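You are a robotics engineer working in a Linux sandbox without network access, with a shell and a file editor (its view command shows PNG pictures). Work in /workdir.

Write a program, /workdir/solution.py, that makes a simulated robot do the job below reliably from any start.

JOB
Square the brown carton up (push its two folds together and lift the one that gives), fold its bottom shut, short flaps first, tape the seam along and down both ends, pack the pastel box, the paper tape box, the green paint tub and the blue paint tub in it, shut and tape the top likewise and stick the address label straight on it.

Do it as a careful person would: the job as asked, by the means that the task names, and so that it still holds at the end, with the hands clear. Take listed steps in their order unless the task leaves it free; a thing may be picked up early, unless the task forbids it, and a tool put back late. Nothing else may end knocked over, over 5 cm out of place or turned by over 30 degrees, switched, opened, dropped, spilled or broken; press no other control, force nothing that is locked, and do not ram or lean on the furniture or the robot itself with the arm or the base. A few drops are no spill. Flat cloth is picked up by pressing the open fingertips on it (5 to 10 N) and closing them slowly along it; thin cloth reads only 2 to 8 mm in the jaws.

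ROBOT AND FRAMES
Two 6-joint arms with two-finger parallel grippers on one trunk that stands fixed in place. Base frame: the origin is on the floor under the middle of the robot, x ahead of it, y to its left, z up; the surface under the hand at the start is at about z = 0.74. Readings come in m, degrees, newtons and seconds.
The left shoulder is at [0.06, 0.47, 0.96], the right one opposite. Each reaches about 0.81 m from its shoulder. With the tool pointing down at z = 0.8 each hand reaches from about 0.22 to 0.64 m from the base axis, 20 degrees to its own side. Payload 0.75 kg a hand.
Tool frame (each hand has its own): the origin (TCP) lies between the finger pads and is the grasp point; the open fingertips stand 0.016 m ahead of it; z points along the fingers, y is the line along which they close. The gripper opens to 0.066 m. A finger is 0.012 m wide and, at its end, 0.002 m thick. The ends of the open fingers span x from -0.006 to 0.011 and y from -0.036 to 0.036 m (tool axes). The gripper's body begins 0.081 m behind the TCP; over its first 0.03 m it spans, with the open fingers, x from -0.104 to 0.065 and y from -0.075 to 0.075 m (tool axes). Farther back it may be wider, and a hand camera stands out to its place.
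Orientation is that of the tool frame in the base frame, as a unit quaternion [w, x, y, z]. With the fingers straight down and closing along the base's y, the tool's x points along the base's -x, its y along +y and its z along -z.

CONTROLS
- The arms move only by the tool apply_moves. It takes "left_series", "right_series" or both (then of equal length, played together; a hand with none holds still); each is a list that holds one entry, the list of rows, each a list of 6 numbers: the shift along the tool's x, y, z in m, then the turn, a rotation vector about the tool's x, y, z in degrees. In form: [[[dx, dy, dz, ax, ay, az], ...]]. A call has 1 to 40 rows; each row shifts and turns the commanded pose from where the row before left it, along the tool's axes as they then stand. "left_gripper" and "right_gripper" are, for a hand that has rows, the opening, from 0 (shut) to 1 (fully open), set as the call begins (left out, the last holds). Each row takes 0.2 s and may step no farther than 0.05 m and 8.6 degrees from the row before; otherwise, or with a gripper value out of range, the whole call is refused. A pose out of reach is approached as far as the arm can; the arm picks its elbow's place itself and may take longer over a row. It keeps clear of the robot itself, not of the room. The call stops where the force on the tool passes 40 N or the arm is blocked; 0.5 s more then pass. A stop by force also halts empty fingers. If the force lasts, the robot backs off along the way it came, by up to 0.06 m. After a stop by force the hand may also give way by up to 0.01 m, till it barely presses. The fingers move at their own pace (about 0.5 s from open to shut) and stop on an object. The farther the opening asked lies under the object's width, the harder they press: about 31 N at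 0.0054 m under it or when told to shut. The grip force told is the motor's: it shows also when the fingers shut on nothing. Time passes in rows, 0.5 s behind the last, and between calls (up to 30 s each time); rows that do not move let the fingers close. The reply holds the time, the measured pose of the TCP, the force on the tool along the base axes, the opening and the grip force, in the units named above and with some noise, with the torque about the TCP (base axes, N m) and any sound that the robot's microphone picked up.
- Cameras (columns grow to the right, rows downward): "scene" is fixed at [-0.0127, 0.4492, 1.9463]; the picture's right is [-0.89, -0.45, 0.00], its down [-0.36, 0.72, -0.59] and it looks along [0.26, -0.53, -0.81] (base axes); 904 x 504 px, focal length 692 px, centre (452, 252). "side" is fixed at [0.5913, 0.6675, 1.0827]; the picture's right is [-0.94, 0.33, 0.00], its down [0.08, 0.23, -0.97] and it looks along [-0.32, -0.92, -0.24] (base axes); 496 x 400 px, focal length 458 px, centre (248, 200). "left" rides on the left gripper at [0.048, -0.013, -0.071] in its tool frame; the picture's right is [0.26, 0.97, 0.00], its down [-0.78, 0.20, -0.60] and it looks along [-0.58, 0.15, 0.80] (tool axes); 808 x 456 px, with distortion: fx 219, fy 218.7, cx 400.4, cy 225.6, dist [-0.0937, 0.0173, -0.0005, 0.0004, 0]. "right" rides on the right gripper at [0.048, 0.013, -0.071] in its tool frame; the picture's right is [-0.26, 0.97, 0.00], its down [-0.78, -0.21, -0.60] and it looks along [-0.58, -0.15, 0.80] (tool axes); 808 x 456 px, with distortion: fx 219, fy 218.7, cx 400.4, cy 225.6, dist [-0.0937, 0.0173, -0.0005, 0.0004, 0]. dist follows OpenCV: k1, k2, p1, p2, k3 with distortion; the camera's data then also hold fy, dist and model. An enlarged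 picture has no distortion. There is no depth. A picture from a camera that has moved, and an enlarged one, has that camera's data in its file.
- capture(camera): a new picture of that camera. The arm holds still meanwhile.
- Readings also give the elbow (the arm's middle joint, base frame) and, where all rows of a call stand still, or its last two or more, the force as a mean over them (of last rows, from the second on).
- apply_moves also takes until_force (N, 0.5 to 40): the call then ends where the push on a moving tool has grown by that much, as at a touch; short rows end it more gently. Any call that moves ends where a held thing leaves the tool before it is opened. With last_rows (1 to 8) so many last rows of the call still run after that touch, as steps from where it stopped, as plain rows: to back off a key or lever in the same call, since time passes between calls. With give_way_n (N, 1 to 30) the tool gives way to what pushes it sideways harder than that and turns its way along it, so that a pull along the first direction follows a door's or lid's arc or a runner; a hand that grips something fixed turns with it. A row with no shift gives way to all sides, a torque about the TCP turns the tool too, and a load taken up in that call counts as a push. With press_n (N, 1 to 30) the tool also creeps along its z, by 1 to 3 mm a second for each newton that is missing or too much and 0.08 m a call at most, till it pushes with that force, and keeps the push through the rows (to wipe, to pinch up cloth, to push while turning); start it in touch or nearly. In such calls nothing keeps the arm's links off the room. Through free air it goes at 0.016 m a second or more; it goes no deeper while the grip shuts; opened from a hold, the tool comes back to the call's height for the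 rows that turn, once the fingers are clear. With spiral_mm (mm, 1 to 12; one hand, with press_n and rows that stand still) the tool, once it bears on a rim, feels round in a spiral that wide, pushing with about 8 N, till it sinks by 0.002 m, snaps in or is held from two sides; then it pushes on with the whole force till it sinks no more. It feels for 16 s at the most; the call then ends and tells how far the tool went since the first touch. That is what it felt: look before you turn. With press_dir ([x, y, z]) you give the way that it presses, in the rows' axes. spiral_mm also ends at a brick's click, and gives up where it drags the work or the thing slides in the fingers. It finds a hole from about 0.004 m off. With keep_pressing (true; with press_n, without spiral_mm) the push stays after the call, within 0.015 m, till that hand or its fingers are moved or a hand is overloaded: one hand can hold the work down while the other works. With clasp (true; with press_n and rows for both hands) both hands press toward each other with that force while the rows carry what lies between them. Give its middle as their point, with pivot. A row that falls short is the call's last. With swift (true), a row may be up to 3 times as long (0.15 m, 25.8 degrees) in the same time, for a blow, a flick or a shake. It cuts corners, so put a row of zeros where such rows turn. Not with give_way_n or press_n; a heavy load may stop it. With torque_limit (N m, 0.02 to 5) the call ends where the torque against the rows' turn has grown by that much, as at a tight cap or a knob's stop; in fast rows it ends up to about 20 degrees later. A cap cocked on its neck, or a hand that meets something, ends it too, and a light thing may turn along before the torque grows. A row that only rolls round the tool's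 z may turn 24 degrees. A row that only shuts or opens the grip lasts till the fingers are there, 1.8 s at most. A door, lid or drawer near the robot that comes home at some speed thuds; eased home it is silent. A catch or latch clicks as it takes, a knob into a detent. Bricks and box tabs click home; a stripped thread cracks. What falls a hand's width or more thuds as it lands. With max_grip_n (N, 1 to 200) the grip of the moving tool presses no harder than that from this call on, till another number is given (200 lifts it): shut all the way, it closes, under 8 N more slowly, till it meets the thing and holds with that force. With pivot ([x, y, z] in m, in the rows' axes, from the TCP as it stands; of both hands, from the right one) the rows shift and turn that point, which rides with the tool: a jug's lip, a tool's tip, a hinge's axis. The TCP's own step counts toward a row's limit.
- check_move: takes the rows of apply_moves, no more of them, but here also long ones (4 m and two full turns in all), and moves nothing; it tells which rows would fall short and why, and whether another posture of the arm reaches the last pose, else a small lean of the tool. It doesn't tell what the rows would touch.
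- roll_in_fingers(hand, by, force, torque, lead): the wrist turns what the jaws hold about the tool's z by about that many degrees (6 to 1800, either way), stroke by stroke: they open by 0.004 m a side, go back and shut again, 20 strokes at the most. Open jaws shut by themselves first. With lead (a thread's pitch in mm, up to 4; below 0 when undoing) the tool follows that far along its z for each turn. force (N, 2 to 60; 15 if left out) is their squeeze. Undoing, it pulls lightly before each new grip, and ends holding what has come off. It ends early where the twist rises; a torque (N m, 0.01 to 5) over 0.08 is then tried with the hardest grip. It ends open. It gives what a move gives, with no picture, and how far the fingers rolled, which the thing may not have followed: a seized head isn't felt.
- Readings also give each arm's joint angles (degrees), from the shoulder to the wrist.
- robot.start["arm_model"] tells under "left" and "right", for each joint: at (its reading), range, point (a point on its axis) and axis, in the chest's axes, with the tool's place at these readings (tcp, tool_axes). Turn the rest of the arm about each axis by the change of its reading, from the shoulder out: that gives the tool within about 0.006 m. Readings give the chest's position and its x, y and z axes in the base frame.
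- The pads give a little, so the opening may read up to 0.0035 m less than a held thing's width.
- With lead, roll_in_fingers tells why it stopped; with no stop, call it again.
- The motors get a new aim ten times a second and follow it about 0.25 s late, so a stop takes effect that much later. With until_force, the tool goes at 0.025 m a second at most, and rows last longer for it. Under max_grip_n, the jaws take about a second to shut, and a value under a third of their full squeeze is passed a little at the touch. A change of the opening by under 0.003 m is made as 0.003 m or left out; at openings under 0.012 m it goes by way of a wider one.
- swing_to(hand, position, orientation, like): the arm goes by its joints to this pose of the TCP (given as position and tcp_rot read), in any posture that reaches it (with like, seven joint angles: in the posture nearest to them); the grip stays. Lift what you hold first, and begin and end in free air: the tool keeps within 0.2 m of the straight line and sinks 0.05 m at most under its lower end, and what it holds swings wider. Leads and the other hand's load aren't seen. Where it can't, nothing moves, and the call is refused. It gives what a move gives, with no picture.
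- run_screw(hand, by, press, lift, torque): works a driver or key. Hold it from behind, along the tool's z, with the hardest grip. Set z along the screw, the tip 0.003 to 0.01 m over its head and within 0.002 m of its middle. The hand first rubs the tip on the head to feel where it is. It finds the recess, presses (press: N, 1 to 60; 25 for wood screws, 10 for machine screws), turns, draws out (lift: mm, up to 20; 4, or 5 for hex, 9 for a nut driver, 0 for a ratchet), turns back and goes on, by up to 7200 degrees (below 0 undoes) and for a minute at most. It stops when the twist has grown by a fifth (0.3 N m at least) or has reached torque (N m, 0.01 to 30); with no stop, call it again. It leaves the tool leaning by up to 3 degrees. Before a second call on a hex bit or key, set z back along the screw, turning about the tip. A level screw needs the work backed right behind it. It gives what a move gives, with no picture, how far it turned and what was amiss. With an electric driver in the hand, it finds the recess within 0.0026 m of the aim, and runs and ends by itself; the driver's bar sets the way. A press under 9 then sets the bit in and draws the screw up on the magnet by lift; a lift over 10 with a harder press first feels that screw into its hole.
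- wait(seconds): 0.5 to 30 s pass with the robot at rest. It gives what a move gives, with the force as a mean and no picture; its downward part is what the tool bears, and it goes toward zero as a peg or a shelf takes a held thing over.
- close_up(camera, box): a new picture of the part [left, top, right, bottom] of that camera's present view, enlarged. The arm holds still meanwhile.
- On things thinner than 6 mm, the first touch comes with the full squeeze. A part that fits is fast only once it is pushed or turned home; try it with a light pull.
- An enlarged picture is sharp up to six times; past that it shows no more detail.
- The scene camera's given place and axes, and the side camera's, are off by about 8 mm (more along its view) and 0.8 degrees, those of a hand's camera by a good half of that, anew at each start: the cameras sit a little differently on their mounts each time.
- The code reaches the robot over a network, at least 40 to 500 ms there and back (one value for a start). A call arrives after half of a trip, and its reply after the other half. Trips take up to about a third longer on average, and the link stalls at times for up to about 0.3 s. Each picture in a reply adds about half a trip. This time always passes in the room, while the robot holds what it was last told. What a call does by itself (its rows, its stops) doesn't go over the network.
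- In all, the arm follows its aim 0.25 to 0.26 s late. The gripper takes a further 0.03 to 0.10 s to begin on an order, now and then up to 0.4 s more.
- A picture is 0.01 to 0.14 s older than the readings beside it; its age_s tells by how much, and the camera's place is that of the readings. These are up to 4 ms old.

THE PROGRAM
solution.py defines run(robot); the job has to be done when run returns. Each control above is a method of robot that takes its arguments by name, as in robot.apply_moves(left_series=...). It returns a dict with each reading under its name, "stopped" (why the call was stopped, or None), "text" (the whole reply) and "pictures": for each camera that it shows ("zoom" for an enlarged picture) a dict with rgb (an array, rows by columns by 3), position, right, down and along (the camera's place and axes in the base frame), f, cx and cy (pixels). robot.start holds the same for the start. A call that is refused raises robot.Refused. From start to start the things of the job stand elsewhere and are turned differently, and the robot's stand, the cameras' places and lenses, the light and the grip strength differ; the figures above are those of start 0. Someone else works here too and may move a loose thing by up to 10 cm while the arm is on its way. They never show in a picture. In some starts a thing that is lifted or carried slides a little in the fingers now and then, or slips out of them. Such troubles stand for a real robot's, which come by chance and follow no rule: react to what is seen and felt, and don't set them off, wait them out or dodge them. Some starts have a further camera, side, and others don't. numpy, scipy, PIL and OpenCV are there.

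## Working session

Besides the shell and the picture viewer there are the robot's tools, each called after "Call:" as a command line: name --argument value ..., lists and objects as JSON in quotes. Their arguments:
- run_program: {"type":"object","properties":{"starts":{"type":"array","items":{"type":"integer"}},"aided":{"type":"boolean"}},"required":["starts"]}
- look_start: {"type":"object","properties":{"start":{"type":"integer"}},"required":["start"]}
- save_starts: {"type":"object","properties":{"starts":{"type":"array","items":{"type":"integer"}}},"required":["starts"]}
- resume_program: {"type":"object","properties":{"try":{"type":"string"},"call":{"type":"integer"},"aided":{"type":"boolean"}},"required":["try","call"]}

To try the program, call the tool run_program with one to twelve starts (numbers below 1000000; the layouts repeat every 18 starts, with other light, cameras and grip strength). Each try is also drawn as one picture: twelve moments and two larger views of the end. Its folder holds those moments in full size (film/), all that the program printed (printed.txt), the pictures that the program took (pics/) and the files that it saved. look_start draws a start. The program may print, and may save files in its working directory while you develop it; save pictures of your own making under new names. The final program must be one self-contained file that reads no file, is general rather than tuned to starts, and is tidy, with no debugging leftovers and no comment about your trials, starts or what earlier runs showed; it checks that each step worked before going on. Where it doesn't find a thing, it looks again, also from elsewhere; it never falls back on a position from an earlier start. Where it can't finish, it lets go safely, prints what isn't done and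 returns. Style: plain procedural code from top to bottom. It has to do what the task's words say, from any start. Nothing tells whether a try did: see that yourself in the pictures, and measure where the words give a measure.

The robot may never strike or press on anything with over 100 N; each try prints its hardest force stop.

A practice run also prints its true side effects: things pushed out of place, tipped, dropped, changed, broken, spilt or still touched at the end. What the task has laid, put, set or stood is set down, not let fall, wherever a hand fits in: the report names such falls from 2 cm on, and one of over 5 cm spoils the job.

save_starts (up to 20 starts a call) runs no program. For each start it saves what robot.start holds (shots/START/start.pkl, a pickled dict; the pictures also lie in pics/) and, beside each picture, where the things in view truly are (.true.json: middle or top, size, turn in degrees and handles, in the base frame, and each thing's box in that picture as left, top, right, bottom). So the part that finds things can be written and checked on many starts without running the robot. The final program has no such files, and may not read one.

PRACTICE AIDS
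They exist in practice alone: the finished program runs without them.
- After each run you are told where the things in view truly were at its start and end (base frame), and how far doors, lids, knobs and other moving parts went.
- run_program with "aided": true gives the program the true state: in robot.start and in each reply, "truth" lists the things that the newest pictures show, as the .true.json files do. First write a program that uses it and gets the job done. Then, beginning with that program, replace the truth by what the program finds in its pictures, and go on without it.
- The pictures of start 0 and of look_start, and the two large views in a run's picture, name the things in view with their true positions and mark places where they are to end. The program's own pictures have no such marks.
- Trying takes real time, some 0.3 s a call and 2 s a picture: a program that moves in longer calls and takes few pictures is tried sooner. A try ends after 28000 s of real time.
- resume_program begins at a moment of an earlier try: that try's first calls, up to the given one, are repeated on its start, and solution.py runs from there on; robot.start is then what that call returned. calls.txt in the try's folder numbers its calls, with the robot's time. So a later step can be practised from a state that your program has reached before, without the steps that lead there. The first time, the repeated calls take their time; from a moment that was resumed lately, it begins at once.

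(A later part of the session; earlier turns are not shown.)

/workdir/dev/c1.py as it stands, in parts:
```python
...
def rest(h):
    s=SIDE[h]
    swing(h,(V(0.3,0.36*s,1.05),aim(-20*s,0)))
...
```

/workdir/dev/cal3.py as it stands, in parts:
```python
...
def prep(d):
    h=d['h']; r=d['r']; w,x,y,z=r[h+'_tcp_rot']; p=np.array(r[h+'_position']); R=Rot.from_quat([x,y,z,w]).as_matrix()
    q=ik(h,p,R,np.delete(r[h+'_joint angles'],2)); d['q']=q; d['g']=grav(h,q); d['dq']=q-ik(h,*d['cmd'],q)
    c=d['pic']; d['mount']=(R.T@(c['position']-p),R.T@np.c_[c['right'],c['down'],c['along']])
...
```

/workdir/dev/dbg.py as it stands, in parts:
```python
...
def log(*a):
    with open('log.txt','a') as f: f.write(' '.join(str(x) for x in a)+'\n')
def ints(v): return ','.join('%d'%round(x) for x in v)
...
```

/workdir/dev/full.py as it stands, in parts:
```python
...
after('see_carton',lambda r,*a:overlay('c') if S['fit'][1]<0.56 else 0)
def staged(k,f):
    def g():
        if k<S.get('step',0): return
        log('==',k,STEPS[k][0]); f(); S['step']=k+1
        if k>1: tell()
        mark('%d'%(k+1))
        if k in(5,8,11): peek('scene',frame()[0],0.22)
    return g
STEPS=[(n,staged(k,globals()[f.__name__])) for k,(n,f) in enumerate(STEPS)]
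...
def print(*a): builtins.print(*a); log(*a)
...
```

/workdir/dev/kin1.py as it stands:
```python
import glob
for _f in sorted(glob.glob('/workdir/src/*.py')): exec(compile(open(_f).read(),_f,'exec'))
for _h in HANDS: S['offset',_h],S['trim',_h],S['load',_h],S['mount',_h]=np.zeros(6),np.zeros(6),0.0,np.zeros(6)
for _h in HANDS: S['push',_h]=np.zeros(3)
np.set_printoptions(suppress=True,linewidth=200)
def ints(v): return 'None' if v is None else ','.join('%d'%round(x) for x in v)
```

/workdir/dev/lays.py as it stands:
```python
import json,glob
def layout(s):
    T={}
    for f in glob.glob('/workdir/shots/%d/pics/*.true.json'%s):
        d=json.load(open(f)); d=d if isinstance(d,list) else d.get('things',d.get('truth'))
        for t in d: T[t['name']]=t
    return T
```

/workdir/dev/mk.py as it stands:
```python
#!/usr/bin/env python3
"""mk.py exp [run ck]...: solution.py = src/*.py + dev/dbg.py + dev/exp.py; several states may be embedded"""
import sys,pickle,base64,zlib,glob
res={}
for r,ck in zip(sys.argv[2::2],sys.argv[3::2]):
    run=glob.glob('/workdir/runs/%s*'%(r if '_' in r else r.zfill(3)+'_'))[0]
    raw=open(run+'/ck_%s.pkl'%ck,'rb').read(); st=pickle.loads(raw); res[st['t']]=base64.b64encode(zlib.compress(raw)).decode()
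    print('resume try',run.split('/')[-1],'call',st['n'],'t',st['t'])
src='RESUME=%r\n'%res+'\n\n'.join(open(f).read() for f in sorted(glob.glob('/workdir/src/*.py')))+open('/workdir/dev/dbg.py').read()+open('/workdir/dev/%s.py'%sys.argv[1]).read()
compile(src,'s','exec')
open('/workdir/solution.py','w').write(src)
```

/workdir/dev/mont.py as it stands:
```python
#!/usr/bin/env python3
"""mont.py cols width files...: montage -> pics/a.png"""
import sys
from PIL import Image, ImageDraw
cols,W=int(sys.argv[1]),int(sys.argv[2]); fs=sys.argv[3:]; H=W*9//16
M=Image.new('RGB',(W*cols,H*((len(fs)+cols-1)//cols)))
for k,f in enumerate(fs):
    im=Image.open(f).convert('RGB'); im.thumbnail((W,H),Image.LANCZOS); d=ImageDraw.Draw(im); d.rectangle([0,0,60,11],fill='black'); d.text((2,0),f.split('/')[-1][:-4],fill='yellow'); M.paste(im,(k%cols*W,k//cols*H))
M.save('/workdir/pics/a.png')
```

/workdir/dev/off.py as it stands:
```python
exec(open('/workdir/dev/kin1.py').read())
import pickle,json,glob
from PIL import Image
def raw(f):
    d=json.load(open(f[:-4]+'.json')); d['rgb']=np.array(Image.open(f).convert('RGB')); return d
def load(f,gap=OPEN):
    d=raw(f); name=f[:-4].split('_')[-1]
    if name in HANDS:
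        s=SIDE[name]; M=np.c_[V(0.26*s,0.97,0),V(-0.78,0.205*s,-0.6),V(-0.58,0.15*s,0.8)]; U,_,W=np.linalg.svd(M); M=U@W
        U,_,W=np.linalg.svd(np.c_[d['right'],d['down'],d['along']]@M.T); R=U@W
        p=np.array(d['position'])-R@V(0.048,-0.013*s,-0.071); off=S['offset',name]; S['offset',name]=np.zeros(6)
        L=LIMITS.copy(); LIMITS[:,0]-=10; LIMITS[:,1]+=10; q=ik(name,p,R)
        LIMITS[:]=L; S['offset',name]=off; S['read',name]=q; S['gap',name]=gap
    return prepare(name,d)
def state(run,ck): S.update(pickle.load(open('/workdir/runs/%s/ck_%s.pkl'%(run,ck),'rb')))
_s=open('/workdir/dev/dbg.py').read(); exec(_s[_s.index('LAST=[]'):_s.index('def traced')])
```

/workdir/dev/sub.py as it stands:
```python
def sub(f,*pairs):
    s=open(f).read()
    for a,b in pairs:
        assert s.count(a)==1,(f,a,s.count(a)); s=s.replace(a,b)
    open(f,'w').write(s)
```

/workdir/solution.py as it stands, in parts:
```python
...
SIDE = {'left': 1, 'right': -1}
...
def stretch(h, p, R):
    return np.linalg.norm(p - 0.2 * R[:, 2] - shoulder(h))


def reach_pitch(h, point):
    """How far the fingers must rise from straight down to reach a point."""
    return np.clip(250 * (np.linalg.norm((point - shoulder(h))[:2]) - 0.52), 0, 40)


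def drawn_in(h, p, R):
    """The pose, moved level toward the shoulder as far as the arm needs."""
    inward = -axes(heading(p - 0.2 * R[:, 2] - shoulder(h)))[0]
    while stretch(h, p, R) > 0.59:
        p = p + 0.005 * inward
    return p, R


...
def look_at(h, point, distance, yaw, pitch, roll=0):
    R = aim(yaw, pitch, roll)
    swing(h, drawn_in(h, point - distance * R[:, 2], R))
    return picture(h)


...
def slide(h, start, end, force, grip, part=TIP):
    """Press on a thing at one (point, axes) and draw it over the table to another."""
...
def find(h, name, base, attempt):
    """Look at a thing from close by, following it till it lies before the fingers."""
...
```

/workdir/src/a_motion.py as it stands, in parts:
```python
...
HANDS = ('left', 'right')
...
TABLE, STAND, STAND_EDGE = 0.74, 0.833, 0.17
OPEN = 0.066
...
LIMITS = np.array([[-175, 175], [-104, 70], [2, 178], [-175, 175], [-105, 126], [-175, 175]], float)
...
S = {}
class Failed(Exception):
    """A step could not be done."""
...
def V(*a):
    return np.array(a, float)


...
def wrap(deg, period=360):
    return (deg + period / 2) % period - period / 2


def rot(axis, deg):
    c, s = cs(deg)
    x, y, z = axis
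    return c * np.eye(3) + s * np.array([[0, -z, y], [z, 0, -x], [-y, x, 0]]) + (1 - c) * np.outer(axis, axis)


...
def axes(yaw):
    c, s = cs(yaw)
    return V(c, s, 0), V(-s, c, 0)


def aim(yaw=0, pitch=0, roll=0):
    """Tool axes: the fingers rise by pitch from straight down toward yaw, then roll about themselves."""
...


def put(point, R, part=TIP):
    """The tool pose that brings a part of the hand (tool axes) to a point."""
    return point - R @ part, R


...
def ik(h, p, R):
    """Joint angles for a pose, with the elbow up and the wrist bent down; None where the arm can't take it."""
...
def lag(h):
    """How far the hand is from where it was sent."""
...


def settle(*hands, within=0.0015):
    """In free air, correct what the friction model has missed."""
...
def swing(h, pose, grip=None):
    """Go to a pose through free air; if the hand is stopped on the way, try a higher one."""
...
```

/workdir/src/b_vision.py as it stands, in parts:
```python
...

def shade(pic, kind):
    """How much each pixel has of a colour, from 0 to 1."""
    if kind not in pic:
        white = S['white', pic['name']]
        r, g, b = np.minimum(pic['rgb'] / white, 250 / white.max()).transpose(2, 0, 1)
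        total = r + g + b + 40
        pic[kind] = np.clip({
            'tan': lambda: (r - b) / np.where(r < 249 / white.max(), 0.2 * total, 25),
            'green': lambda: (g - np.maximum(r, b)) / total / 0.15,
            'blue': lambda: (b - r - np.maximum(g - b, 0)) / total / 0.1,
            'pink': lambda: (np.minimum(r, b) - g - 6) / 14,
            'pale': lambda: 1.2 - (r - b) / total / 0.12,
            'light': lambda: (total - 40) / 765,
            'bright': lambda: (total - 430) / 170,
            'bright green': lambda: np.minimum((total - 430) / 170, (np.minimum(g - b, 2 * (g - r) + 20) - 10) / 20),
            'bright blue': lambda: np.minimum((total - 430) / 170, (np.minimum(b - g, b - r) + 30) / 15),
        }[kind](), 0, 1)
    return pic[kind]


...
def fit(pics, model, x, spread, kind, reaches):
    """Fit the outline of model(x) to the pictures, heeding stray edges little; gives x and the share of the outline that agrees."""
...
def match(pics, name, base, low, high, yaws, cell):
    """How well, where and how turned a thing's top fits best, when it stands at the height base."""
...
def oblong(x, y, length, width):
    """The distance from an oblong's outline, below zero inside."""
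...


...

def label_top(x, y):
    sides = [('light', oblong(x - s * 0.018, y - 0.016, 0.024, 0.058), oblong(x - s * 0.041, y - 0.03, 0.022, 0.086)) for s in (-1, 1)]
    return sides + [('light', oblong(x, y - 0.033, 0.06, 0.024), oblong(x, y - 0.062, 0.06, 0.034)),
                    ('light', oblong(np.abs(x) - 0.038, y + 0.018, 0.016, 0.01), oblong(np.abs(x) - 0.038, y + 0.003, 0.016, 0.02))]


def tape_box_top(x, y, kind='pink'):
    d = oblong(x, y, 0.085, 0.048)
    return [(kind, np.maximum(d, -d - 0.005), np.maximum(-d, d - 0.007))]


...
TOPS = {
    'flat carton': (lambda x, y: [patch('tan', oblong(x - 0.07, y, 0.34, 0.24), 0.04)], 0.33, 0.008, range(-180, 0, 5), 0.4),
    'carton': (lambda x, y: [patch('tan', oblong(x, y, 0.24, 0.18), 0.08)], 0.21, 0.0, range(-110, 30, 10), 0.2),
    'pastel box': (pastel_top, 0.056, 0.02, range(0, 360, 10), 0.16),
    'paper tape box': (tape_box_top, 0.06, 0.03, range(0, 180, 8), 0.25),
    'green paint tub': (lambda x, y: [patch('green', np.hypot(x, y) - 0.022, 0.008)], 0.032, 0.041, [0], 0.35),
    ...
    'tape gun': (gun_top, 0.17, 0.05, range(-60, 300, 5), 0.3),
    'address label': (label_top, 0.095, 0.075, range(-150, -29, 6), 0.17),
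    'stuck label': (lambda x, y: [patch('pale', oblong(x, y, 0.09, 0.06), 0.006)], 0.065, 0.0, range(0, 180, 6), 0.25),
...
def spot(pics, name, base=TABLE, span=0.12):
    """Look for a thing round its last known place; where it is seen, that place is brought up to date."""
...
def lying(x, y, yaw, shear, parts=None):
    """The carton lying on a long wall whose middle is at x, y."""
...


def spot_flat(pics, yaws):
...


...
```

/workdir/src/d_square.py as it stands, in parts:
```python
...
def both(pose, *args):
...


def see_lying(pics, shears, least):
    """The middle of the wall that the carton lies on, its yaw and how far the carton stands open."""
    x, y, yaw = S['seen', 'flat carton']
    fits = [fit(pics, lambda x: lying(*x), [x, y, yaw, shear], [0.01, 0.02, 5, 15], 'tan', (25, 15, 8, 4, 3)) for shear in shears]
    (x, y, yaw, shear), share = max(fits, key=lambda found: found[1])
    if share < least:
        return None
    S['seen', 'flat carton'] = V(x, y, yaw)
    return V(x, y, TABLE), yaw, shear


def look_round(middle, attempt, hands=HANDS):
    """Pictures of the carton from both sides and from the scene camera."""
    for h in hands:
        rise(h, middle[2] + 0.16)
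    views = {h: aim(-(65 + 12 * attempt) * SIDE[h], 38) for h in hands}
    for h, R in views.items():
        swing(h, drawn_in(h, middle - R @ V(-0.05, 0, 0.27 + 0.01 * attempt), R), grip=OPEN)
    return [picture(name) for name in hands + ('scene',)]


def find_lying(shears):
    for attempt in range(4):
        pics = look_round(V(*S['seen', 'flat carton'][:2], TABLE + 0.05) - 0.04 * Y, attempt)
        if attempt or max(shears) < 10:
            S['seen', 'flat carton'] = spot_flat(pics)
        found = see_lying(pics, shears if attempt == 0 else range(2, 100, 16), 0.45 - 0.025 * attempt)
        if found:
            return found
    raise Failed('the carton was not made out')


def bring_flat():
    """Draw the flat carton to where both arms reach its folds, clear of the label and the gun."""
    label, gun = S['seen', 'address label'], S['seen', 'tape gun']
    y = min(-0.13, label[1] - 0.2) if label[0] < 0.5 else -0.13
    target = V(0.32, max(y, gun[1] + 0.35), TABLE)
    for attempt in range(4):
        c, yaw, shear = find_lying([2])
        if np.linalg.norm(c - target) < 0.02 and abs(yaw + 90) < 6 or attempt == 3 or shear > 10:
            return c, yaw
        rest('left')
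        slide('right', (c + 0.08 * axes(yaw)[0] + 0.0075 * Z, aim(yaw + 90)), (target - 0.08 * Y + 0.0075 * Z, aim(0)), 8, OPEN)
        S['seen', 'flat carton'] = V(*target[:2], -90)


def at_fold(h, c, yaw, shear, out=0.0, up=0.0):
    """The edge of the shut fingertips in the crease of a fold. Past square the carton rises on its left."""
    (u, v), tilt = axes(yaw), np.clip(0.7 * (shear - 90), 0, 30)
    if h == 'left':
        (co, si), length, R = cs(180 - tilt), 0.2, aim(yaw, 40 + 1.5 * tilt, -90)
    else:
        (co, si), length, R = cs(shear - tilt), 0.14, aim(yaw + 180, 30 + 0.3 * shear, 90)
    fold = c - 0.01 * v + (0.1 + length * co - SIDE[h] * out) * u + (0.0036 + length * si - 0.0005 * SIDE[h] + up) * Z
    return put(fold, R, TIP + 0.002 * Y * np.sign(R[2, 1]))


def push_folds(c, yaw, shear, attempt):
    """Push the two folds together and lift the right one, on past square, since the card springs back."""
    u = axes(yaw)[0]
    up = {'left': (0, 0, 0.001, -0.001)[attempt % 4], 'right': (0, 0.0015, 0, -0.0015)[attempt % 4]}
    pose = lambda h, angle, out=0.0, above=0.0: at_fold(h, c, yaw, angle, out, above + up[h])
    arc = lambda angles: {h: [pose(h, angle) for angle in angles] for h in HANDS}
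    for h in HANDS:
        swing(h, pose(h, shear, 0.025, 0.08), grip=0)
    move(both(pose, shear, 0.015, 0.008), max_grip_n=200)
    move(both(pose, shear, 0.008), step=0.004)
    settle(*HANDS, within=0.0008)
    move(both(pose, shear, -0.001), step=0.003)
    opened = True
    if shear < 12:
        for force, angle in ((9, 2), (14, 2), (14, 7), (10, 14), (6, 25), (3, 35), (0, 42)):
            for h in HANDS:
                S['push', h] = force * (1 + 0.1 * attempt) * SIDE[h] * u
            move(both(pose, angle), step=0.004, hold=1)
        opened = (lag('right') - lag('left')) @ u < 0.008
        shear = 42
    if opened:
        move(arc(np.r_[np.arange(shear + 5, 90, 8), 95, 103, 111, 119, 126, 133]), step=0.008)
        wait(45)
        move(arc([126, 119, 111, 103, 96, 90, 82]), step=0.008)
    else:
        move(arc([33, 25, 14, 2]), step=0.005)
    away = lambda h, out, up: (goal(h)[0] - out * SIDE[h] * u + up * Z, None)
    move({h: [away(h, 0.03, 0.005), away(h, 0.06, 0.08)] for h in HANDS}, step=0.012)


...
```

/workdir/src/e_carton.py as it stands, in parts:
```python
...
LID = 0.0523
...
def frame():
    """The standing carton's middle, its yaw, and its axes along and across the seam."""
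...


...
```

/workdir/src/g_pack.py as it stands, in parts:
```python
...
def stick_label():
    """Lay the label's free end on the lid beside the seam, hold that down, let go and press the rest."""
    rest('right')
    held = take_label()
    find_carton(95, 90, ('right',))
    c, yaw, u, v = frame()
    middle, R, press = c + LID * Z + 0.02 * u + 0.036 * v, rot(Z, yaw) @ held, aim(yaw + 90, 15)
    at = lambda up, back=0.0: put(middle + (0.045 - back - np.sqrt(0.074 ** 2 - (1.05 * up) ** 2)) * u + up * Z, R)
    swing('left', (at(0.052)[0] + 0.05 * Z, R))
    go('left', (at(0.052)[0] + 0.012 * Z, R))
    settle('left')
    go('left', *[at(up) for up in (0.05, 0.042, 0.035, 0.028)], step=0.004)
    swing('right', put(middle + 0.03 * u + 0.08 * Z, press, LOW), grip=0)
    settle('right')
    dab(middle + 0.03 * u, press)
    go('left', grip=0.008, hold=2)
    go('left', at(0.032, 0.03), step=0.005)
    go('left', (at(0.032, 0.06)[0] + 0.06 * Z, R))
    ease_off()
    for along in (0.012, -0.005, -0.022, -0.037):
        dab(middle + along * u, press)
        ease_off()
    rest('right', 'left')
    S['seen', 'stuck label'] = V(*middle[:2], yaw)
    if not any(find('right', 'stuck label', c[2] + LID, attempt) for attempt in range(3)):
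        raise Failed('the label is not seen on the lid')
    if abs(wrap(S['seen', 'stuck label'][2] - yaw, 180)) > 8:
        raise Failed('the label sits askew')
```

```bash
cd /workdir && python3 - <<'E'
exec(open('dev/sub.py').read())
s=open('src/d_square.py').read()
a,b=s.index('def see_lying'),s.index('def look_round')
s=s[:a]+s[b:]
a,b=s.index('def find_lying'),s.index('def at_fold')
s=s[:a]+'''def find_lying(shears):
    """The middle of the wall that the carton lies on, its yaw and how far the carton stands open."""
    for attempt in range(4):
        at = S['seen', 'flat carton']
        pics = look_round(V(*at[:2], TABLE + 0.05) + 0.04 * axes(at[2])[0], attempt)
        flat = spot_flat(pics, at[2] + np.arange(-45, 46, 5))
        starts = [(*(flat if shear < 10 else at), shear) for shear in shears]
        if attempt:
            tube = match(pics, 'carton', TABLE + 0.07, at[:2] - 0.13, at[:2] + 0.13, at[2] + np.arange(70, 111, 10), 0.006)[1]
            starts += [(*at, 2), (*flat, 20), (*tube[:2], tube[2] - 90, 85), (*tube[:2], at[2], 55)]
        fits = [fit(pics, lambda x: lying(*x), start, [0.01, 0.02, 5, 15], 'tan', (25, 15, 8, 4, 3)) for start in starts]
        (x, y, yaw, shear), share = max(fits, key=lambda found: found[1])
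        if share > 0.5 - 0.04 * attempt:
            S['seen', 'flat carton'] = V(x, y, yaw)
            return V(x, y, TABLE), yaw, shear
    raise Failed('the carton was not made out')


def turn_flat(start, end):
    """Press on the flat carton with both hands and take its middle from one place (x, y, yaw) to another."""
    def pose(h, done, up=0.0):
        x, y, yaw = start + (end - start) * done
        point = V(x, y, TABLE + 0.0075 + up) + 0.09 * SIDE[h] * axes(yaw - (start[2] + end[2]) / 2)[1]
        return put(point, aim(-75 * SIDE[h], 12 + 0.8 * reach_pitch(h, point), -90 * SIDE[h]))

    for h in HANDS:
        swing(h, drawn_in(h, *pose(h, 0, 0.12)), grip=0)
    move(both(pose, 0, 0.012))
    settle(*HANDS)
    move(both(pose, 0), step=0.005)
    S['push', 'left'] = S['push', 'right'] = -8 * Z
    move(both(pose, 0))
    move({h: [pose(h, done) for done in np.linspace(0, 1, 6)] for h in HANDS}, step=0.008)
    S['push', 'left'] = S['push', 'right'] = 0 * Z
    move(both(pose, 1, 0.04), step=0.01)


def bring_flat():
    """Draw and turn the flat carton to where both arms reach its folds, clear of the label and the gun."""
    label, gun = S['seen', 'address label'], S['seen', 'tape gun']
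    y = min(-0.2, label[1] - 0.27) if label[0] < 0.5 else -0.2
    target = V(0.32, max(y, gun[1] + 0.28), -90)
    for attempt in range(9):
        c, yaw, shear = find_lying([2])
        start = V(*(c + 0.07 * axes(yaw)[0])[:2], wrap(yaw + 90) - 90)
        far, turn = np.linalg.norm(target[:2] - start[:2]), target[2] - start[2]
        if far < 0.02 and abs(turn) < 4 or attempt == 8 or shear > 10:
            return c, yaw
        end = target + 0.02 * X * (abs(turn) > 45)
        if far > 0.035:
            end[2] = start[2] + np.clip(turn, -25, 25)
            rest('left')
            slide('right', (V(*start[:2], TABLE + 0.0075), aim(start[2] - end[2])), (V(*end[:2], TABLE + 0.0075), aim(0)), 8, OPEN)
        else:
            end[2] = start[2] + np.clip(turn + 2 * np.sign(turn), -47, 47)
            turn_flat(start, end)
        S['seen', 'flat carton'] = end - 0.07 * axes(end[2])[0]


'''+s[b:]
open('src/d_square.py','w').write(s)
sub('src/d_square.py',
("""        for force, angle in ((9, 2), (14, 2), (14, 7), (10, 14), (6, 25), (3, 35), (0, 42)):
            for h in HANDS:
                S['push', h] = force * (1 + 0.1 * attempt) * SIDE[h] * u
            move(both(pose, angle), step=0.004, hold=1)
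""","""        blocked = {h: 0 * Z for h in HANDS}
        for force, angle in ((5, 2), (9, 2), (14, 2), (14, 7), (10, 14), (6, 25), (3, 35), (0, 42)):
            for share in (1 + 0.1 * attempt, 0.7):
                for h in HANDS:
                    S['push', h] = share * force * SIDE[h] * u
                if not move({h: (pose(h, angle)[0] + force / 14 * blocked[h], pose(h, angle)[1]) for h in HANDS}, step=0.004, hold=1):
                    break
            if force == 9:
                blocked = {h: max(lag(h)[2], 0) * Z + SIDE[h] * min((lag('left') - lag('right')) @ u / 2, 0) * u for h in HANDS}
"""))
E
cat > dev/sq.py <<'E'
exec_full=1
E
python3 - <<'E'
s=open('/workdir/dev/full.py').read()
add='''_pf=push_folds; _mv=move
def push_folds(c,yaw,*a):
    global move
    def move(w,**k):
        r=_mv(w,**k)
        if np.linalg.norm(S['push','left'])>0.1 or k.get('step')==0.003: log('%4d    push %.0f'%(S['n'],np.linalg.norm(S['push','left'])),*['%s z %d lag %s F %s'%(h[0],S['at',h][0][2]*1000,ints(lag(h)*1000),ints(S['force',h])) for h in HANDS])
        return r
    _pf(c,yaw,*a); move=_mv
'''
s=s.replace("def staged(k,f):",add+"def staged(k,f):")
open('/workdir/dev/full.py','w').write(s)
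open('/workdir/dev/sq.py','w').write(s+"STEPS=STEPS[:4]\n")
E
rm -f pics/a.png; ls runs/091_start58/pics | grep left.png | tail -5; F=$(ls runs/091_start58/pics/*_left.png | tail -3); python3 dev/mont.py 2 808 $(echo $F | cut -d' ' -f1,2)
```

```text
516_left.png
557_left.png
564_left.png
566_left.png
582_left.png
```

View /workdir/pics/a.png

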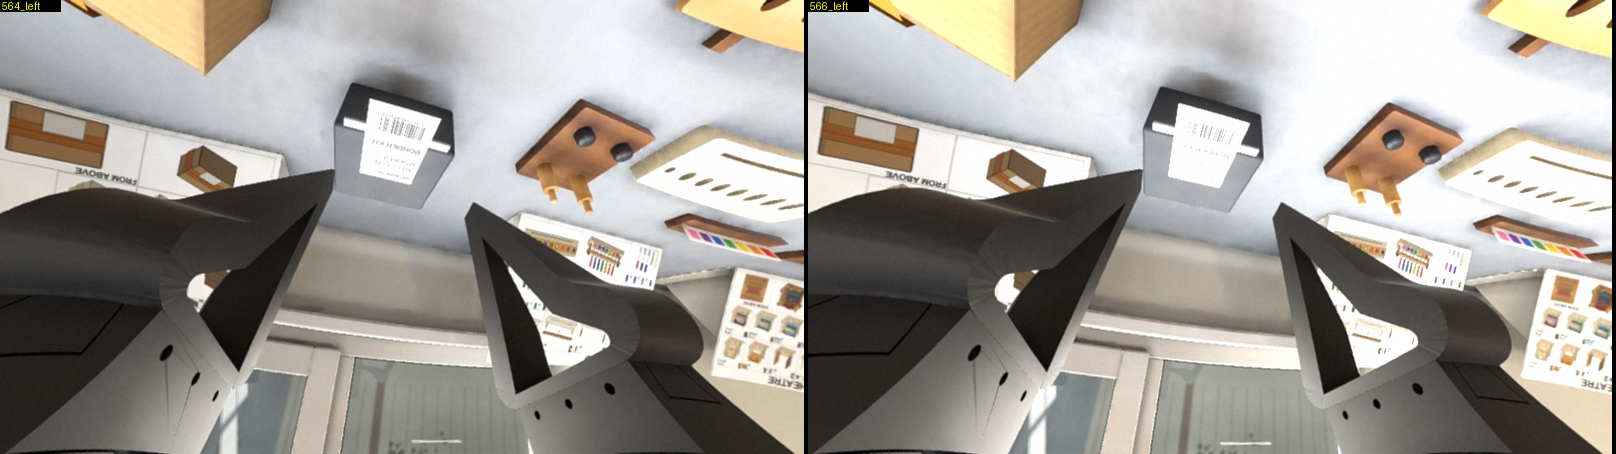

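```bash
cd /workdir; cat > /tmp/t5.py <<'E'
exec(open('/workdir/dev/off.py').read())
exec(open('/workdir/dev/lays.py').read())
import sys
sets=[]
for d in sorted(glob.glob('/workdir/runs/091_*/ck_11.pkl')+glob.glob('/workdir/runs/087_*/ck_11.pkl')):
    run=d.split('/')[-2]; s=int(run.split('start')[1]); state(run,11); t=layout(s%18)['address label']; true=V(*t['centre'][:2],t['yaw'])
    fs=sorted(glob.glob(d[:-9]+'pics/*.png')); k=max(i for i,f in enumerate(fs) if 'scene' in f and i+2<len(fs) and 'left' in fs[i+1] and 'left' in fs[i+2]) if s!=61 else None
    if k is None: continue
    sets.append((s,true,[load(f) for f in fs[k+1:k+3]]))
def test(tag,prep):
    o=[]
    for s,true,pics in sets:
        for p in pics:
            p=dict(p); p['light']=prep(p)
            good=match([p],'address label',TABLE,true[:2]-0.015,true[:2]+0.015,[y for y in TOPS['address label'][3] if abs(y-true[2])<7],0.003)[0]
            bad=max(match([p],'address label',TABLE,true[:2]+V(a,b)-0.045,true[:2]+V(a,b)+0.045,TOPS['address label'][3][::2],0.003)[0] for a in(-0.075,0,0.075) for b in(-0.075,0,0.075) if a or b)
            o.append((good,bad))
    o=np.array(o); print(tag,'true',np.percentile(o[:,0],[0,50,100]).round(2),'false',np.percentile(o[:,1],[50,100]).round(2),'ratio',np.sort(o[:,0]/o[:,1])[:4].round(2),flush=True)
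L=lambda p:np.clip(p['rgb'].sum(2)/765,0,1)
cl=lambda im,n:cv2.morphologyEx(im,cv2.MORPH_CLOSE,np.ones((n,n)))
def local(p,n=41):
    m=cl(p['rgb'].min(2),5); return np.clip(3*m/cv2.dilate(m,np.ones((n,n)))-2,0,1)
print(len(sets))
test('plain',L); test('close',lambda p:cl(L(p),5)); test('close2',lambda p:cl(L(p),5)**2); test('local',local); test('local61',lambda p:local(p,81))
E
python3 /tmp/t5.py
```

```text
13
plain true [0.21 0.27 0.41] false [0.19 0.24] ratio [1.03 1.1  1.26 1.27]
close true [0.2  0.28 0.42] false [0.19 0.24] ratio [1.03 1.09 1.29 1.31]
close2 true [0.34 0.42 0.53] false [0.21 0.27] ratio [1.29 1.49 1.66 1.82]
local true [0.58 0.61 0.67] false [0.36 0.38] ratio [1.54 1.59 1.59 1.6 ]
local61 true [0.58 0.61 0.67] false [0.31 0.34] ratio [1.85 1.91 1.91 1.92]/tmp/t5.py:22: RuntimeWarning: invalid value encountered in divide
  m=cl(p['rgb'].min(2),5); return np.clip(3*m/cv2.dilate(m,np.ones((n,n)))-2,0,1)
```

```bash
cd /workdir && python3 - <<'E'
exec(open('dev/sub.py').read())
s=open('src/b_vision.py').read()
a,b=s.index('def label_top'),s.index('def tape_box_top')
s=s[:a]+'''def label_top(x, y):
    """The label on its dark feeder, with the strip of backing that shows to either side."""
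    sides = [('paper', oblong(x - s * 0.018, y - 0.016, 0.024, 0.058), oblong(x - s * 0.041, y - 0.03, 0.022, 0.086)) for s in (-1, 1)]
    return sides + [('paper', oblong(x, y - 0.033, 0.06, 0.024), oblong(x, y - 0.062, 0.06, 0.034)),
                    ('paper', oblong(abs(x) - 0.038, y + 0.018, 0.016, 0.01), oblong(abs(x) - 0.038, y + 0.003, 0.016, 0.02))]


'''+s[b:]
open('src/b_vision.py','w').write(s)
sub('src/b_vision.py',("range(-150, -29, 6), 0.17)","range(-150, -29, 6), 0.42)"),
("""def shade(pic, kind):""","""def paper(rgb):
    \"\"\"How near each pixel comes to the whitest thing round it, with fine print left out.\"\"\"
    white = cv2.morphologyEx(rgb.min(2), cv2.MORPH_CLOSE, np.ones((5, 5)))
    return 3 * white / (cv2.dilate(white, np.ones((81, 81))) + 1) - 2


def shade(pic, kind):"""),
("""            'light': lambda""","""            'paper': lambda: paper(pic['rgb']),
            'light': lambda"""))
E
cat > /tmp/t6.py <<'E'
exec(open('/workdir/dev/off.py').read())
exec(open('/workdir/dev/lays.py').read())
for d in sorted(glob.glob('/workdir/runs/091_*/ck_2.pkl')+glob.glob('/workdir/runs/087_*/ck_2.pkl')):
    run=d.split('/')[-2]; s=int(run.split('start')[1]); state(run,2); t=layout(s%18)['address label']; true=V(*t['centre'][:2],t['yaw'])
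    fs=sorted(glob.glob(d[:-8]+'pics/*.png')); ks=[i for i,f in enumerate(fs) if 'scene' in f and i+2<len(fs) and 'left' in fs[i+1] and 'left' in fs[i+2] and i>10]
    pics=[load(f) for f in fs[ks[0]:ks[0]+3]]
    sc,at=match(pics,'address label',TABLE,(STAND_EDGE,-0.35),(0.68,0.3),TOPS['address label'][3],0.003)
    o='%d %.2f %s'%(s,sc,ints((at-true)*V(1000,1000,1)))
    if run[:3]=='091' and len(ks)>1 and s not in(61,57,69) and ks[-1]>len(fs)-16:
        o+=' left %.2f'%match([load(fs[ks[-1]+3],0)],'address label',TABLE,true[:2]-0.03,true[:2]+0.03,[true[2]],0.002)[0]
    print(o,end=' | ',flush=True)
print(); state('091_start61',11); print(S['offset','left'].round(1))
S['offset','left']=np.zeros(6); L=LIMITS.copy()
for s in range(18):
    t=layout(s)['address label']; x,y=t['centre'][:2]; yaw=t['yaw']; w=axes(yaw+90)[0]; askew=np.clip(-108-yaw,-20,12)
    R,end=rot(Z,yaw+90)@rot(Y,22)@aim(askew,90,90),V(x,y,0.815)-0.029*w; back=-0.04*axes(yaw+90+askew)[0]
    ps=[put(p,R) for p in(end+back+0.13*Z,end+back,end,end-0.07*w+0.02*Z,end-0.08*w+0.15*Z)]
    LIMITS[:]=L*3; qs=np.array([ik('left',*p) if ik('left',*p) is not None else np.full(6,np.nan) for p in ps])
    print(s,'st %d'%(1000*max(stretch('left',*p) for p in ps)),'q4 %s q5 %s q6 %s'%tuple('%.0f..%.0f'%(np.nanmin(qs[:,k]),np.nanmax(qs[:,k])) for k in(3,4,5)),end=' | ')
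E
python3 /tmp/t6.py
```

```text
36 0.71 -6,-4,0 | 38 0.66 -4,6,1 | 40 0.66 -4,2,0 | 41 0.69 0,-5,-2 | 42 0.67 3,-2,-4 | 45 0.66 -1,-3,1 | 46 0.64 -4,-1,0 | 49 0.69 1,-1,1 | 50 0.62 -2,6,0 | 55 0.67 -6,4,-1 left 0.09 | 57 0.43 22,35,-7 | 58 0.73 -1,-1,0 left 0.65 | 61 0.60 -4,-1,0 | 62 0.69 -4,2,1 left 0.04 | 63 0.62 -1,0,1 left 0.05 | 64 0.68 -4,-1,0 left 0.05 | 65 0.70 1,-5,-3 left 0.00 | 66 0.68 9,3,1 left 0.09 | 69 0.56 10,13,3 | 70 0.63 -8,-2,0 left 0.08 | 71 0.71 1,-1,0 left 0.03 | 
[-1.2 -0.5  0.2  2.6  1.9 -4.8]
0 st 467 q4 -115..-92 q5 42..49 q6 34..61 | 1 st 414 q4 -119..-94 q5 47..54 q6 41..70 | 2 st 524 q4 -90..-77 q5 55..65 q6 23..44 | 3 st 324 q4 -156..-134 q5 31..56 q6 56..82 | 4 st 438 q4 -124..-99 q5 39..49 q6 40..69 | 5 st 398 q4 -144..-116 q5 32..48 q6 50..80 | 6 st 427 q4 -134..-107 q5 34..46 q6 44..74 | 7 st 474 q4 -97..-80 q5 55..64 q6 31..55 | 8 st 336 q4 -159..-144 q5 29..55 q6 59..80 | 9 st 434 q4 -142..-114 q5 30..44 q6 47..77 | 10 st 496 q4 -97..-81 q5 52..60 q6 28..51 | 11 st 419 q4 -119..-94 q5 46..53 q6 41..70 | 12 st 409 q4 -131..-104 q5 37..49 q6 42..72 | 13 st 395 q4 -126..-101 q5 42..52 q6 38..66 | 14 st 458 q4 -127..-101 q5 34..44 q6 37..65 | 15 st 491 q4 -114..-91 q5 40..47 q6 31..58 | 16 st 418 q4 -123..-97 q5 43..52 q6 42..72 | 17 st 507 q4 -112..-89 q5 39..46 q6 28..55 | 
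```

```bash
cd /workdir && python3 - <<'E'
exec(open('dev/sub.py').read())
sub('src/g_pack.py',("""    if not any(find('right', 'stuck label', c[2] + LID, attempt) for attempt in range(3)):
""","""    views = ((yaw + 60, 0), (yaw + 90, 20), (yaw + 30, 15))
    if not any(spot([look_at('right', middle, 0.15, *view)], 'stuck label', c[2] + LID, 0.025) for view in views):
"""))
E
cat > /tmp/t7.py <<'E'
exec(open('/workdir/dev/off.py').read())
state('091_start61',11); print(S['seen','address label'])
for f in sorted(glob.glob('/workdir/runs/091_start61/pics/*_left.png'))[-2:]:
    S['seen','address label']=V(0.535,0.093,-66); p=load(f); print(spot([p],'address label'),S['seen','address label'])
c,yaw,u,v=frame()
for view in ((yaw + 60, 0), (yaw + 90, 20), (yaw + 30, 15)):
    R=aim(*view); print(ik('right',c+LID*Z+0.02*u+0.036*v-0.15*R[:,2],R).round())
for ty in (-0.19,-0.2,-0.27):
  for t in (-47,47):
    for dx,dy in ((0,0),(0.05,-0.03),(-0.03,-0.03)):
      for h in HANDS:
        for done in (0,1):
            point=V(0.32+dx,ty+dy,TABLE+0.0075)+0.09*SIDE[h]*axes(t*(done-0.5))[1]
            p,R=put(point,aim(-75*SIDE[h],12+0.8*reach_pitch(h,point),-90*SIDE[h])); q=ik(h,p,R)
            if q is None or abs(q[5])>160: print(ty,t,dx,dy,h,done,q,'%.3f'%stretch(h,p,R))
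E
python3 /tmp/t7.py; python3 dev/mk.py full
```

```text
[  0.531   0.095 -66.   ]
True [  0.533   0.095 -66.   ]
False [  0.535   0.093 -66.   ]
[49. 22. 71.  0. 86. 16.]
[ 44.   1. 105.   8.  55. -22.]
[ 58.  11.  90. -13.  70.  58.]
-0.27 -47 0.05 -0.03 left 0 None 0.594
-0.27 -47 0.05 -0.03 left 1 None 0.627
-0.27 -47 -0.03 -0.03 left 1 None 0.591
-0.27 47 0.05 -0.03 left 0 None 0.627
-0.27 47 0.05 -0.03 left 1 None 0.594
-0.27 47 -0.03 -0.03 left 0 None 0.591
```

```bash
cd /workdir && python3 - <<'E'
exec(open('dev/sub.py').read())
sub('src/d_square.py',("+ 0.09 * SIDE[h] * axes(yaw","+ (0.02 + 0.085 * SIDE[h]) * axes(yaw"))
E
python3 dev/mk.py full
```

```text
(no output)
```

Call:
run_program --starts '[69,87,57,55,38,58,61,36,44,39,48,70]' --aided true

```text
start 69: the program ran to its end; ended at 1903 s after 725 calls; force stops 0; side effects: none; picture: runs/092_start69/film.png
truly, at the start (base frame, m): pastel box middle [0.342, -0.015, 0.75], turned -4.0 degrees; brown carton inside top [0.319, -0.269, 0.813], turned 25.0 degrees; paper tape box middle [0.394, 0.083, 0.755], turned -39.0 degrees; green paint tub middle [0.248, 0.018, 0.76], turned -20.0 degrees; blue paint tub middle [0.279, 0.141, 0.76], turned 94.0 degrees; address label middle [0.536, -0.004, 0.815], turned -87.0 degrees; blue tape gun middle [0.402, -0.521, 0.769], turned 15.0 degrees; brown carton back top flap middle [0.39, -0.091, 0.751], turned to 0.0 degrees (shut 90.0, open 0.0); brown carton right top flap middle [0.419, -0.082, 0.744], turned to -0.0 degrees (shut 90.0, open 0.0); brown carton front bottom flap middle [0.336, -0.306, 0.742], turned to 0.0 degrees (shut 90.0, open 0.0); brown carton left bottom flap middle [0.307, -0.316, 0.748],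 turned to 0.0 degrees (shut 90.0, open 0.0); brown carton back bottom flap middle [0.463, -0.247, 0.751], turned to 0.0 degrees (shut 90.0, open 0.0); brown carton back wall middle [0.426, -0.169, 0.751], turned to 178.0 degrees (shut 90.0, open 0.0); brown carton front top flap middle [0.263, -0.15, 0.742], turned to 0.0 degrees (shut 90.0, open 0.0); brown carton right bottom flap middle [0.489, -0.231, 0.744], turned to -0.0 degrees (shut 90.0, open 0.0); brown carton right wall middle [0.454, -0.156, 0.744], turned to 2.0 degrees (shut 90.0, open 0.0)
truly, at the end (base frame, m): brown carton middle [0.303, -0.195, 0.792], turned 151.0 degrees; pastel box middle [0.4, -0.144, 0.757], turned -118.0 degrees; brown carton inside top [0.338, -0.132, 0.748], turned 151.0 degrees; paper tape box middle [0.348, -0.113, 0.758], turned -120.0 degrees; green paint tub middle [0.356, -0.093, 0.794], turned -40.0 degrees; blue paint tub middle [0.333, -0.138, 0.794], turned 31.0 degrees; address label middle [0.367, -0.108, 0.845], turned -118.0 degrees; brown carton front top flap middle [0.32, -0.163, 0.843], turned to 90.4 degrees (shut 90.0, open 0.0); pen deck middle [0.307, 0.36, 0.756], turned -90.0 degrees; orange brush pen cap middle [0.217, 0.28, 0.768], turned -90.0 degrees; deck rest middle [0.307, 0.36, 0.746], turned -90.0 degrees; brown carton left top flap middle [0.392, -0.164, 0.834], turned to 98.6 degrees (shut 90.0, open 0.0); cap board middle [0.217, 0.36, 0.751], turned -90.0 degrees; green brush pen cap middle [0.217, 0.24, 0.768], turned -90.0 degrees; brown carton back top flap middle [0.35, -0.097, 0.843], turned to 90.6 degrees (shut 90.0, open 0.0); brown carton left wall middle [0.424, -0.18, 0.792], turned to 87.2 degrees (shut 90.0, open 0.0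)
truly, parts that move: brown carton back top flap turns from 90 (shut) to 0 (open) degrees: 0 at the start, -80.4 to 90.7 on the way, 90.6 at the end; brown carton right top flap turns from 90 (shut) to 0 (open) degrees: -0 at the start, -0.1 to 168.5 on the way, 102.8 at the end; brown carton front bottom flap turns from 90 (shut) to 0 (open) degrees: 0 at the start, 0 to 90.6 on the way, 90 at the end; brown carton left bottom flap turns from 90 (shut) to 0 (open) degrees: 0 at the start, 0 to 164.4 on the way, 89.7 at the end; brown carton back bottom flap turns from 90 (shut) to 0 (open) degrees: 0 at the start, 0 to 90.5 on the way, 90 at the end; brown carton back wall turns from 90 (shut) to 0 (open) degrees: 178 at the start, 47.5 to 178 on the way, 92.8 at the end; brown carton front top flap turns from 90 (shut) to 0 (open) degrees: 0 at the start, -81.5 to 90.6 on the way, 90.4 at the end; brown carton right bottom flap turns from 90 (shut) to 0 (open) degrees: -0 at the start, -0.1 to 171.5 on the way, 94.2 at the end

start 87: the program ran to its end; ended at 1701 s after 680 calls; force stops 0; side effects: none; picture: runs/092_start87/film.png
truly, at the start (base frame, m): brown carton middle [0.3, -0.228, 0.742], turned 25.0 degrees; pastel box middle [0.342, -0.015, 0.75], turned -4.0 degrees; brown carton inside top [0.319, -0.269, 0.813], turned 25.0 degrees; paper tape box middle [0.394, 0.083, 0.755], turned -39.0 degrees; green paint tub middle [0.248, 0.018, 0.76], turned -20.0 degrees; blue paint tub middle [0.279, 0.141, 0.76], turned 94.0 degrees; address label middle [0.536, -0.004, 0.815], turned -87.0 degrees; blue tape gun middle [0.402, -0.521, 0.769], turned 15.0 degrees; brown carton back bottom flap middle [0.463, -0.247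, 0.751], turned to 0.0 degrees (shut 90.0, open 0.0); brown carton front bottom flap middle [0.336, -0.306, 0.742], turned to 0.0 degrees (shut 90.0, open 0.0); brown carton back top flap middle [0.39, -0.091, 0.751], turned to 0.0 degrees (shut 90.0, open 0.0); brown carton left bottom flap middle [0.307, -0.316, 0.748], turned to 0.0 degrees (shut 90.0, open 0.0); leaflet middle [0.698, -0.304, 0.873], turned -87.0 degrees; brown carton right top flap middle [0.419, -0.082, 0.744], turned to -0.0 degrees (shut 90.0, open 0.0); brown carton back wall middle [0.426, -0.169, 0.751], turned to 178.0 degrees (shut 90.0, open 0.0); label feeder middle [0.574, -0.003, 0.777], turned -87.0 degrees
truly, at the end (base frame, m): brown carton middle [0.302, -0.195, 0.792], turned 151.0 degrees; pastel box middle [0.399, -0.146, 0.757], turned 62.0 degrees; brown carton inside top [0.337, -0.133, 0.748], turned 151.0 degrees; paper tape box middle [0.342, -0.112, 0.758], turned -120.0 degrees; green paint tub middle [0.355, -0.091, 0.794], turned -72.0 degrees; blue paint tub middle [0.33, -0.135, 0.794], turned 32.0 degrees; address label middle [0.368, -0.109, 0.845], turned -120.0 degrees; brown carton front top flap middle [0.32, -0.164, 0.843], turned to 90.4 degrees (shut 90.0, open 0.0); blue brush pen cap middle [0.217, 0.36, 0.768], turned -90.0 degrees; pink brush pen cap middle [0.217, 0.32, 0.768], turned -90.0 degrees; pen deck middle [0.307, 0.36, 0.756], turned -90.0 degrees; orange brush pen cap middle [0.217, 0.28, 0.768], turned -90.0 degrees; deck rest middle [0.307, 0.36, 0.746], turned -90.0 degrees; brown carton left top flap middle [0.392, -0.165, 0.835], turned to 97.0 degrees (shut 90.0, open 0.0); green brush pen cap middle [0.217, 0.24, 0.768], turned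 -90.0 degrees; cap board middle [0.217, 0.36, 0.751], turned -90.0 degrees
truly, parts that move: brown carton back bottom flap turns from 90 (shut) to 0 (open) degrees: 0 at the start, 0 to 90.7 on the way, 90 at the end; brown carton front bottom flap turns from 90 (shut) to 0 (open) degrees: 0 at the start, 0 to 90.6 on the way, 90 at the end; brown carton back top flap turns from 90 (shut) to 0 (open) degrees: 0 at the start, -80.5 to 90.6 on the way, 90.5 at the end; brown carton left bottom flap turns from 90 (shut) to 0 (open) degrees: 0 at the start, 0 to 164.7 on the way, 89.7 at the end; brown carton right top flap turns from 90 (shut) to 0 (open) degrees: -0 at the start, -0.1 to 161.1 on the way, 98 at the end; brown carton back wall turns from 90 (shut) to 0 (open) degrees: 178 at the start, 46.6 to 178 on the way, 92.7 at the end; brown carton left wall turns from 90 (shut) to 0 (open) degrees: 2 at the start, 2 to 133.4 on the way, 87.3 at the end; brown carton front top flap turns from 90 (shut) to 0 (open) degrees: 0 at the start, -81.3 to 90.5 on the way, 90.4 at the end

start 57: the program ran to its end; ended at 1614 s after 616 calls; force stops 2, the hardest at 40 N; side effects: none; picture: runs/092_start57/film.png
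truly, at the start (base frame, m): brown carton middle [0.339, -0.139, 0.742], turned -68.0 degrees; pastel box middle [0.381, 0.078, 0.75], turned -14.0 degrees; brown carton inside top [0.298, -0.156, 0.813], turned -68.0 degrees; paper tape box middle [0.41, 0.193, 0.755], turned -52.0 degrees; green paint tub middle [0.268, 0.078, 0.76], turned -71.0 degrees; blue paint tub middle [0.26, 0.147, 0.76], turned 3.0 degrees; address label middle [0.533, 0.21, 0.815], turned -113.0 degrees; brown carton back wall middle [0.392, -0.268, 0.751], turned to 178.0 degrees (shut 90.0, open 0.0); brown carton left wall middle [0.328, -0.111, 0.748], turned to 2.0 degrees (shut 90.0, open 0.0); brown carton back top flap middle [0.472, -0.235, 0.751], turned to 0.0 degrees (shut 90.0, open 0.0); brown carton back bottom flap middle [0.312, -0.301, 0.751], turned to 0.0 degrees (shut 90.0, open 0.0); brown carton front top flap middle [0.419, -0.106, 0.742], turned to 0.0 degrees (shut 90.0, open 0.0); brown carton left top flap middle [0.404, -0.08, 0.748], turned to 0.0 degrees (shut 90.0, open 0.0); brown carton front bottom flap middle [0.259, -0.171, 0.742], turned to 0.0 degrees (shut 90.0, open 0.0); brown carton left bottom flap middle [0.252, -0.142, 0.748], turned to 0.0 degrees (shut 90.0, open 0.0); brown carton right top flap middle [0.48, -0.265, 0.744], turned to -0.0 degrees (shut 90.0, open 0.0)
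truly, at the end (base frame, m): brown carton middle [0.336, -0.2, 0.792], turned 150.0 degrees; pastel box middle [0.432, -0.15, 0.757], turned -121.0 degrees; brown carton inside top [0.372, -0.138, 0.748], turned 150.0 degrees; paper tape box middle [0.378, -0.119, 0.758], turned -121.0 degrees; green paint tub middle [0.389, -0.1, 0.794], turned -130.0 degrees; blue paint tub middle [0.365, -0.14, 0.794], turned -57.0 degrees; address label middle [0.533, 0.21, 0.815], turned -113.0 degrees; orange brush pen cap middle [0.267, 0.38, 0.768], turned -90.0 degrees; green brush pen cap middle [0.267, 0.34, 0.768], turned -90.0 degrees; brown carton front top flap middle [0.354, -0.169, 0.843], turned to 90.7 degrees (shut 90.0, open 0.0); pink brush pen cap middle [0.267, 0.42, 0.768], turned -90.0 degrees; blue brush pen cap middle [0.267, 0.46, 0.768], turned -90.0 degrees; brown carton left top flap middle [0.427, -0.172, 0.831], turned to 102.5 degrees (shut 90.0, open 0.0); red brush pen cap middle [0.267, 0.5, 0.768], turned -90.0 degrees; pen deck middle [0.357, 0.46, 0.756], turned -90.0 degrees; cap board middle [0.267, 0.46, 0.751], turned -90.0 degrees
truly, parts that move: brown carton back wall turns from 90 (shut) to 0 (open) degrees: 178 at the start, 45 to 178 on the way, 92.8 at the end; brown carton left wall turns from 90 (shut) to 0 (open) degrees: 2 at the start, 2 to 135 on the way, 87.2 at the end; brown carton back top flap turns from 90 (shut) to 0 (open) degrees: 0 at the start, -80.2 to 90.6 on the way, 90.5 at the end; brown carton back bottom flap turns from 90 (shut) to 0 (open) degrees: 0 at the start, 0 to 90.6 on the way, 90 at the end; brown carton front top flap turns from 90 (shut) to 0 (open) degrees: 0 at the start, -81.6 to 90.7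 on the way, 90.7 at the end; brown carton left top flap turns from 90 (shut) to 0 (open) degrees: 0 at the start, -0.6 to 168.5 on the way, 102.5 at the end; brown carton front bottom flap turns from 90 (shut) to 0 (open) degrees: 0 at the start, -0.3 to 90.7 on the way, 90 at the end; brown carton left bottom flap turns from 90 (shut) to 0 (open) degrees: 0 at the start, 0 to 171.3 on the way, 89.7 at the end
Stopped, as the left arm cannot reach [ 0.398 -0.086  0.943]. Not done: tape the top; stick the label on.

start 55: the program ran to its end; ended at 167 s after 65 calls; force stops 0; side effects: none; picture: runs/092_start55/film.png
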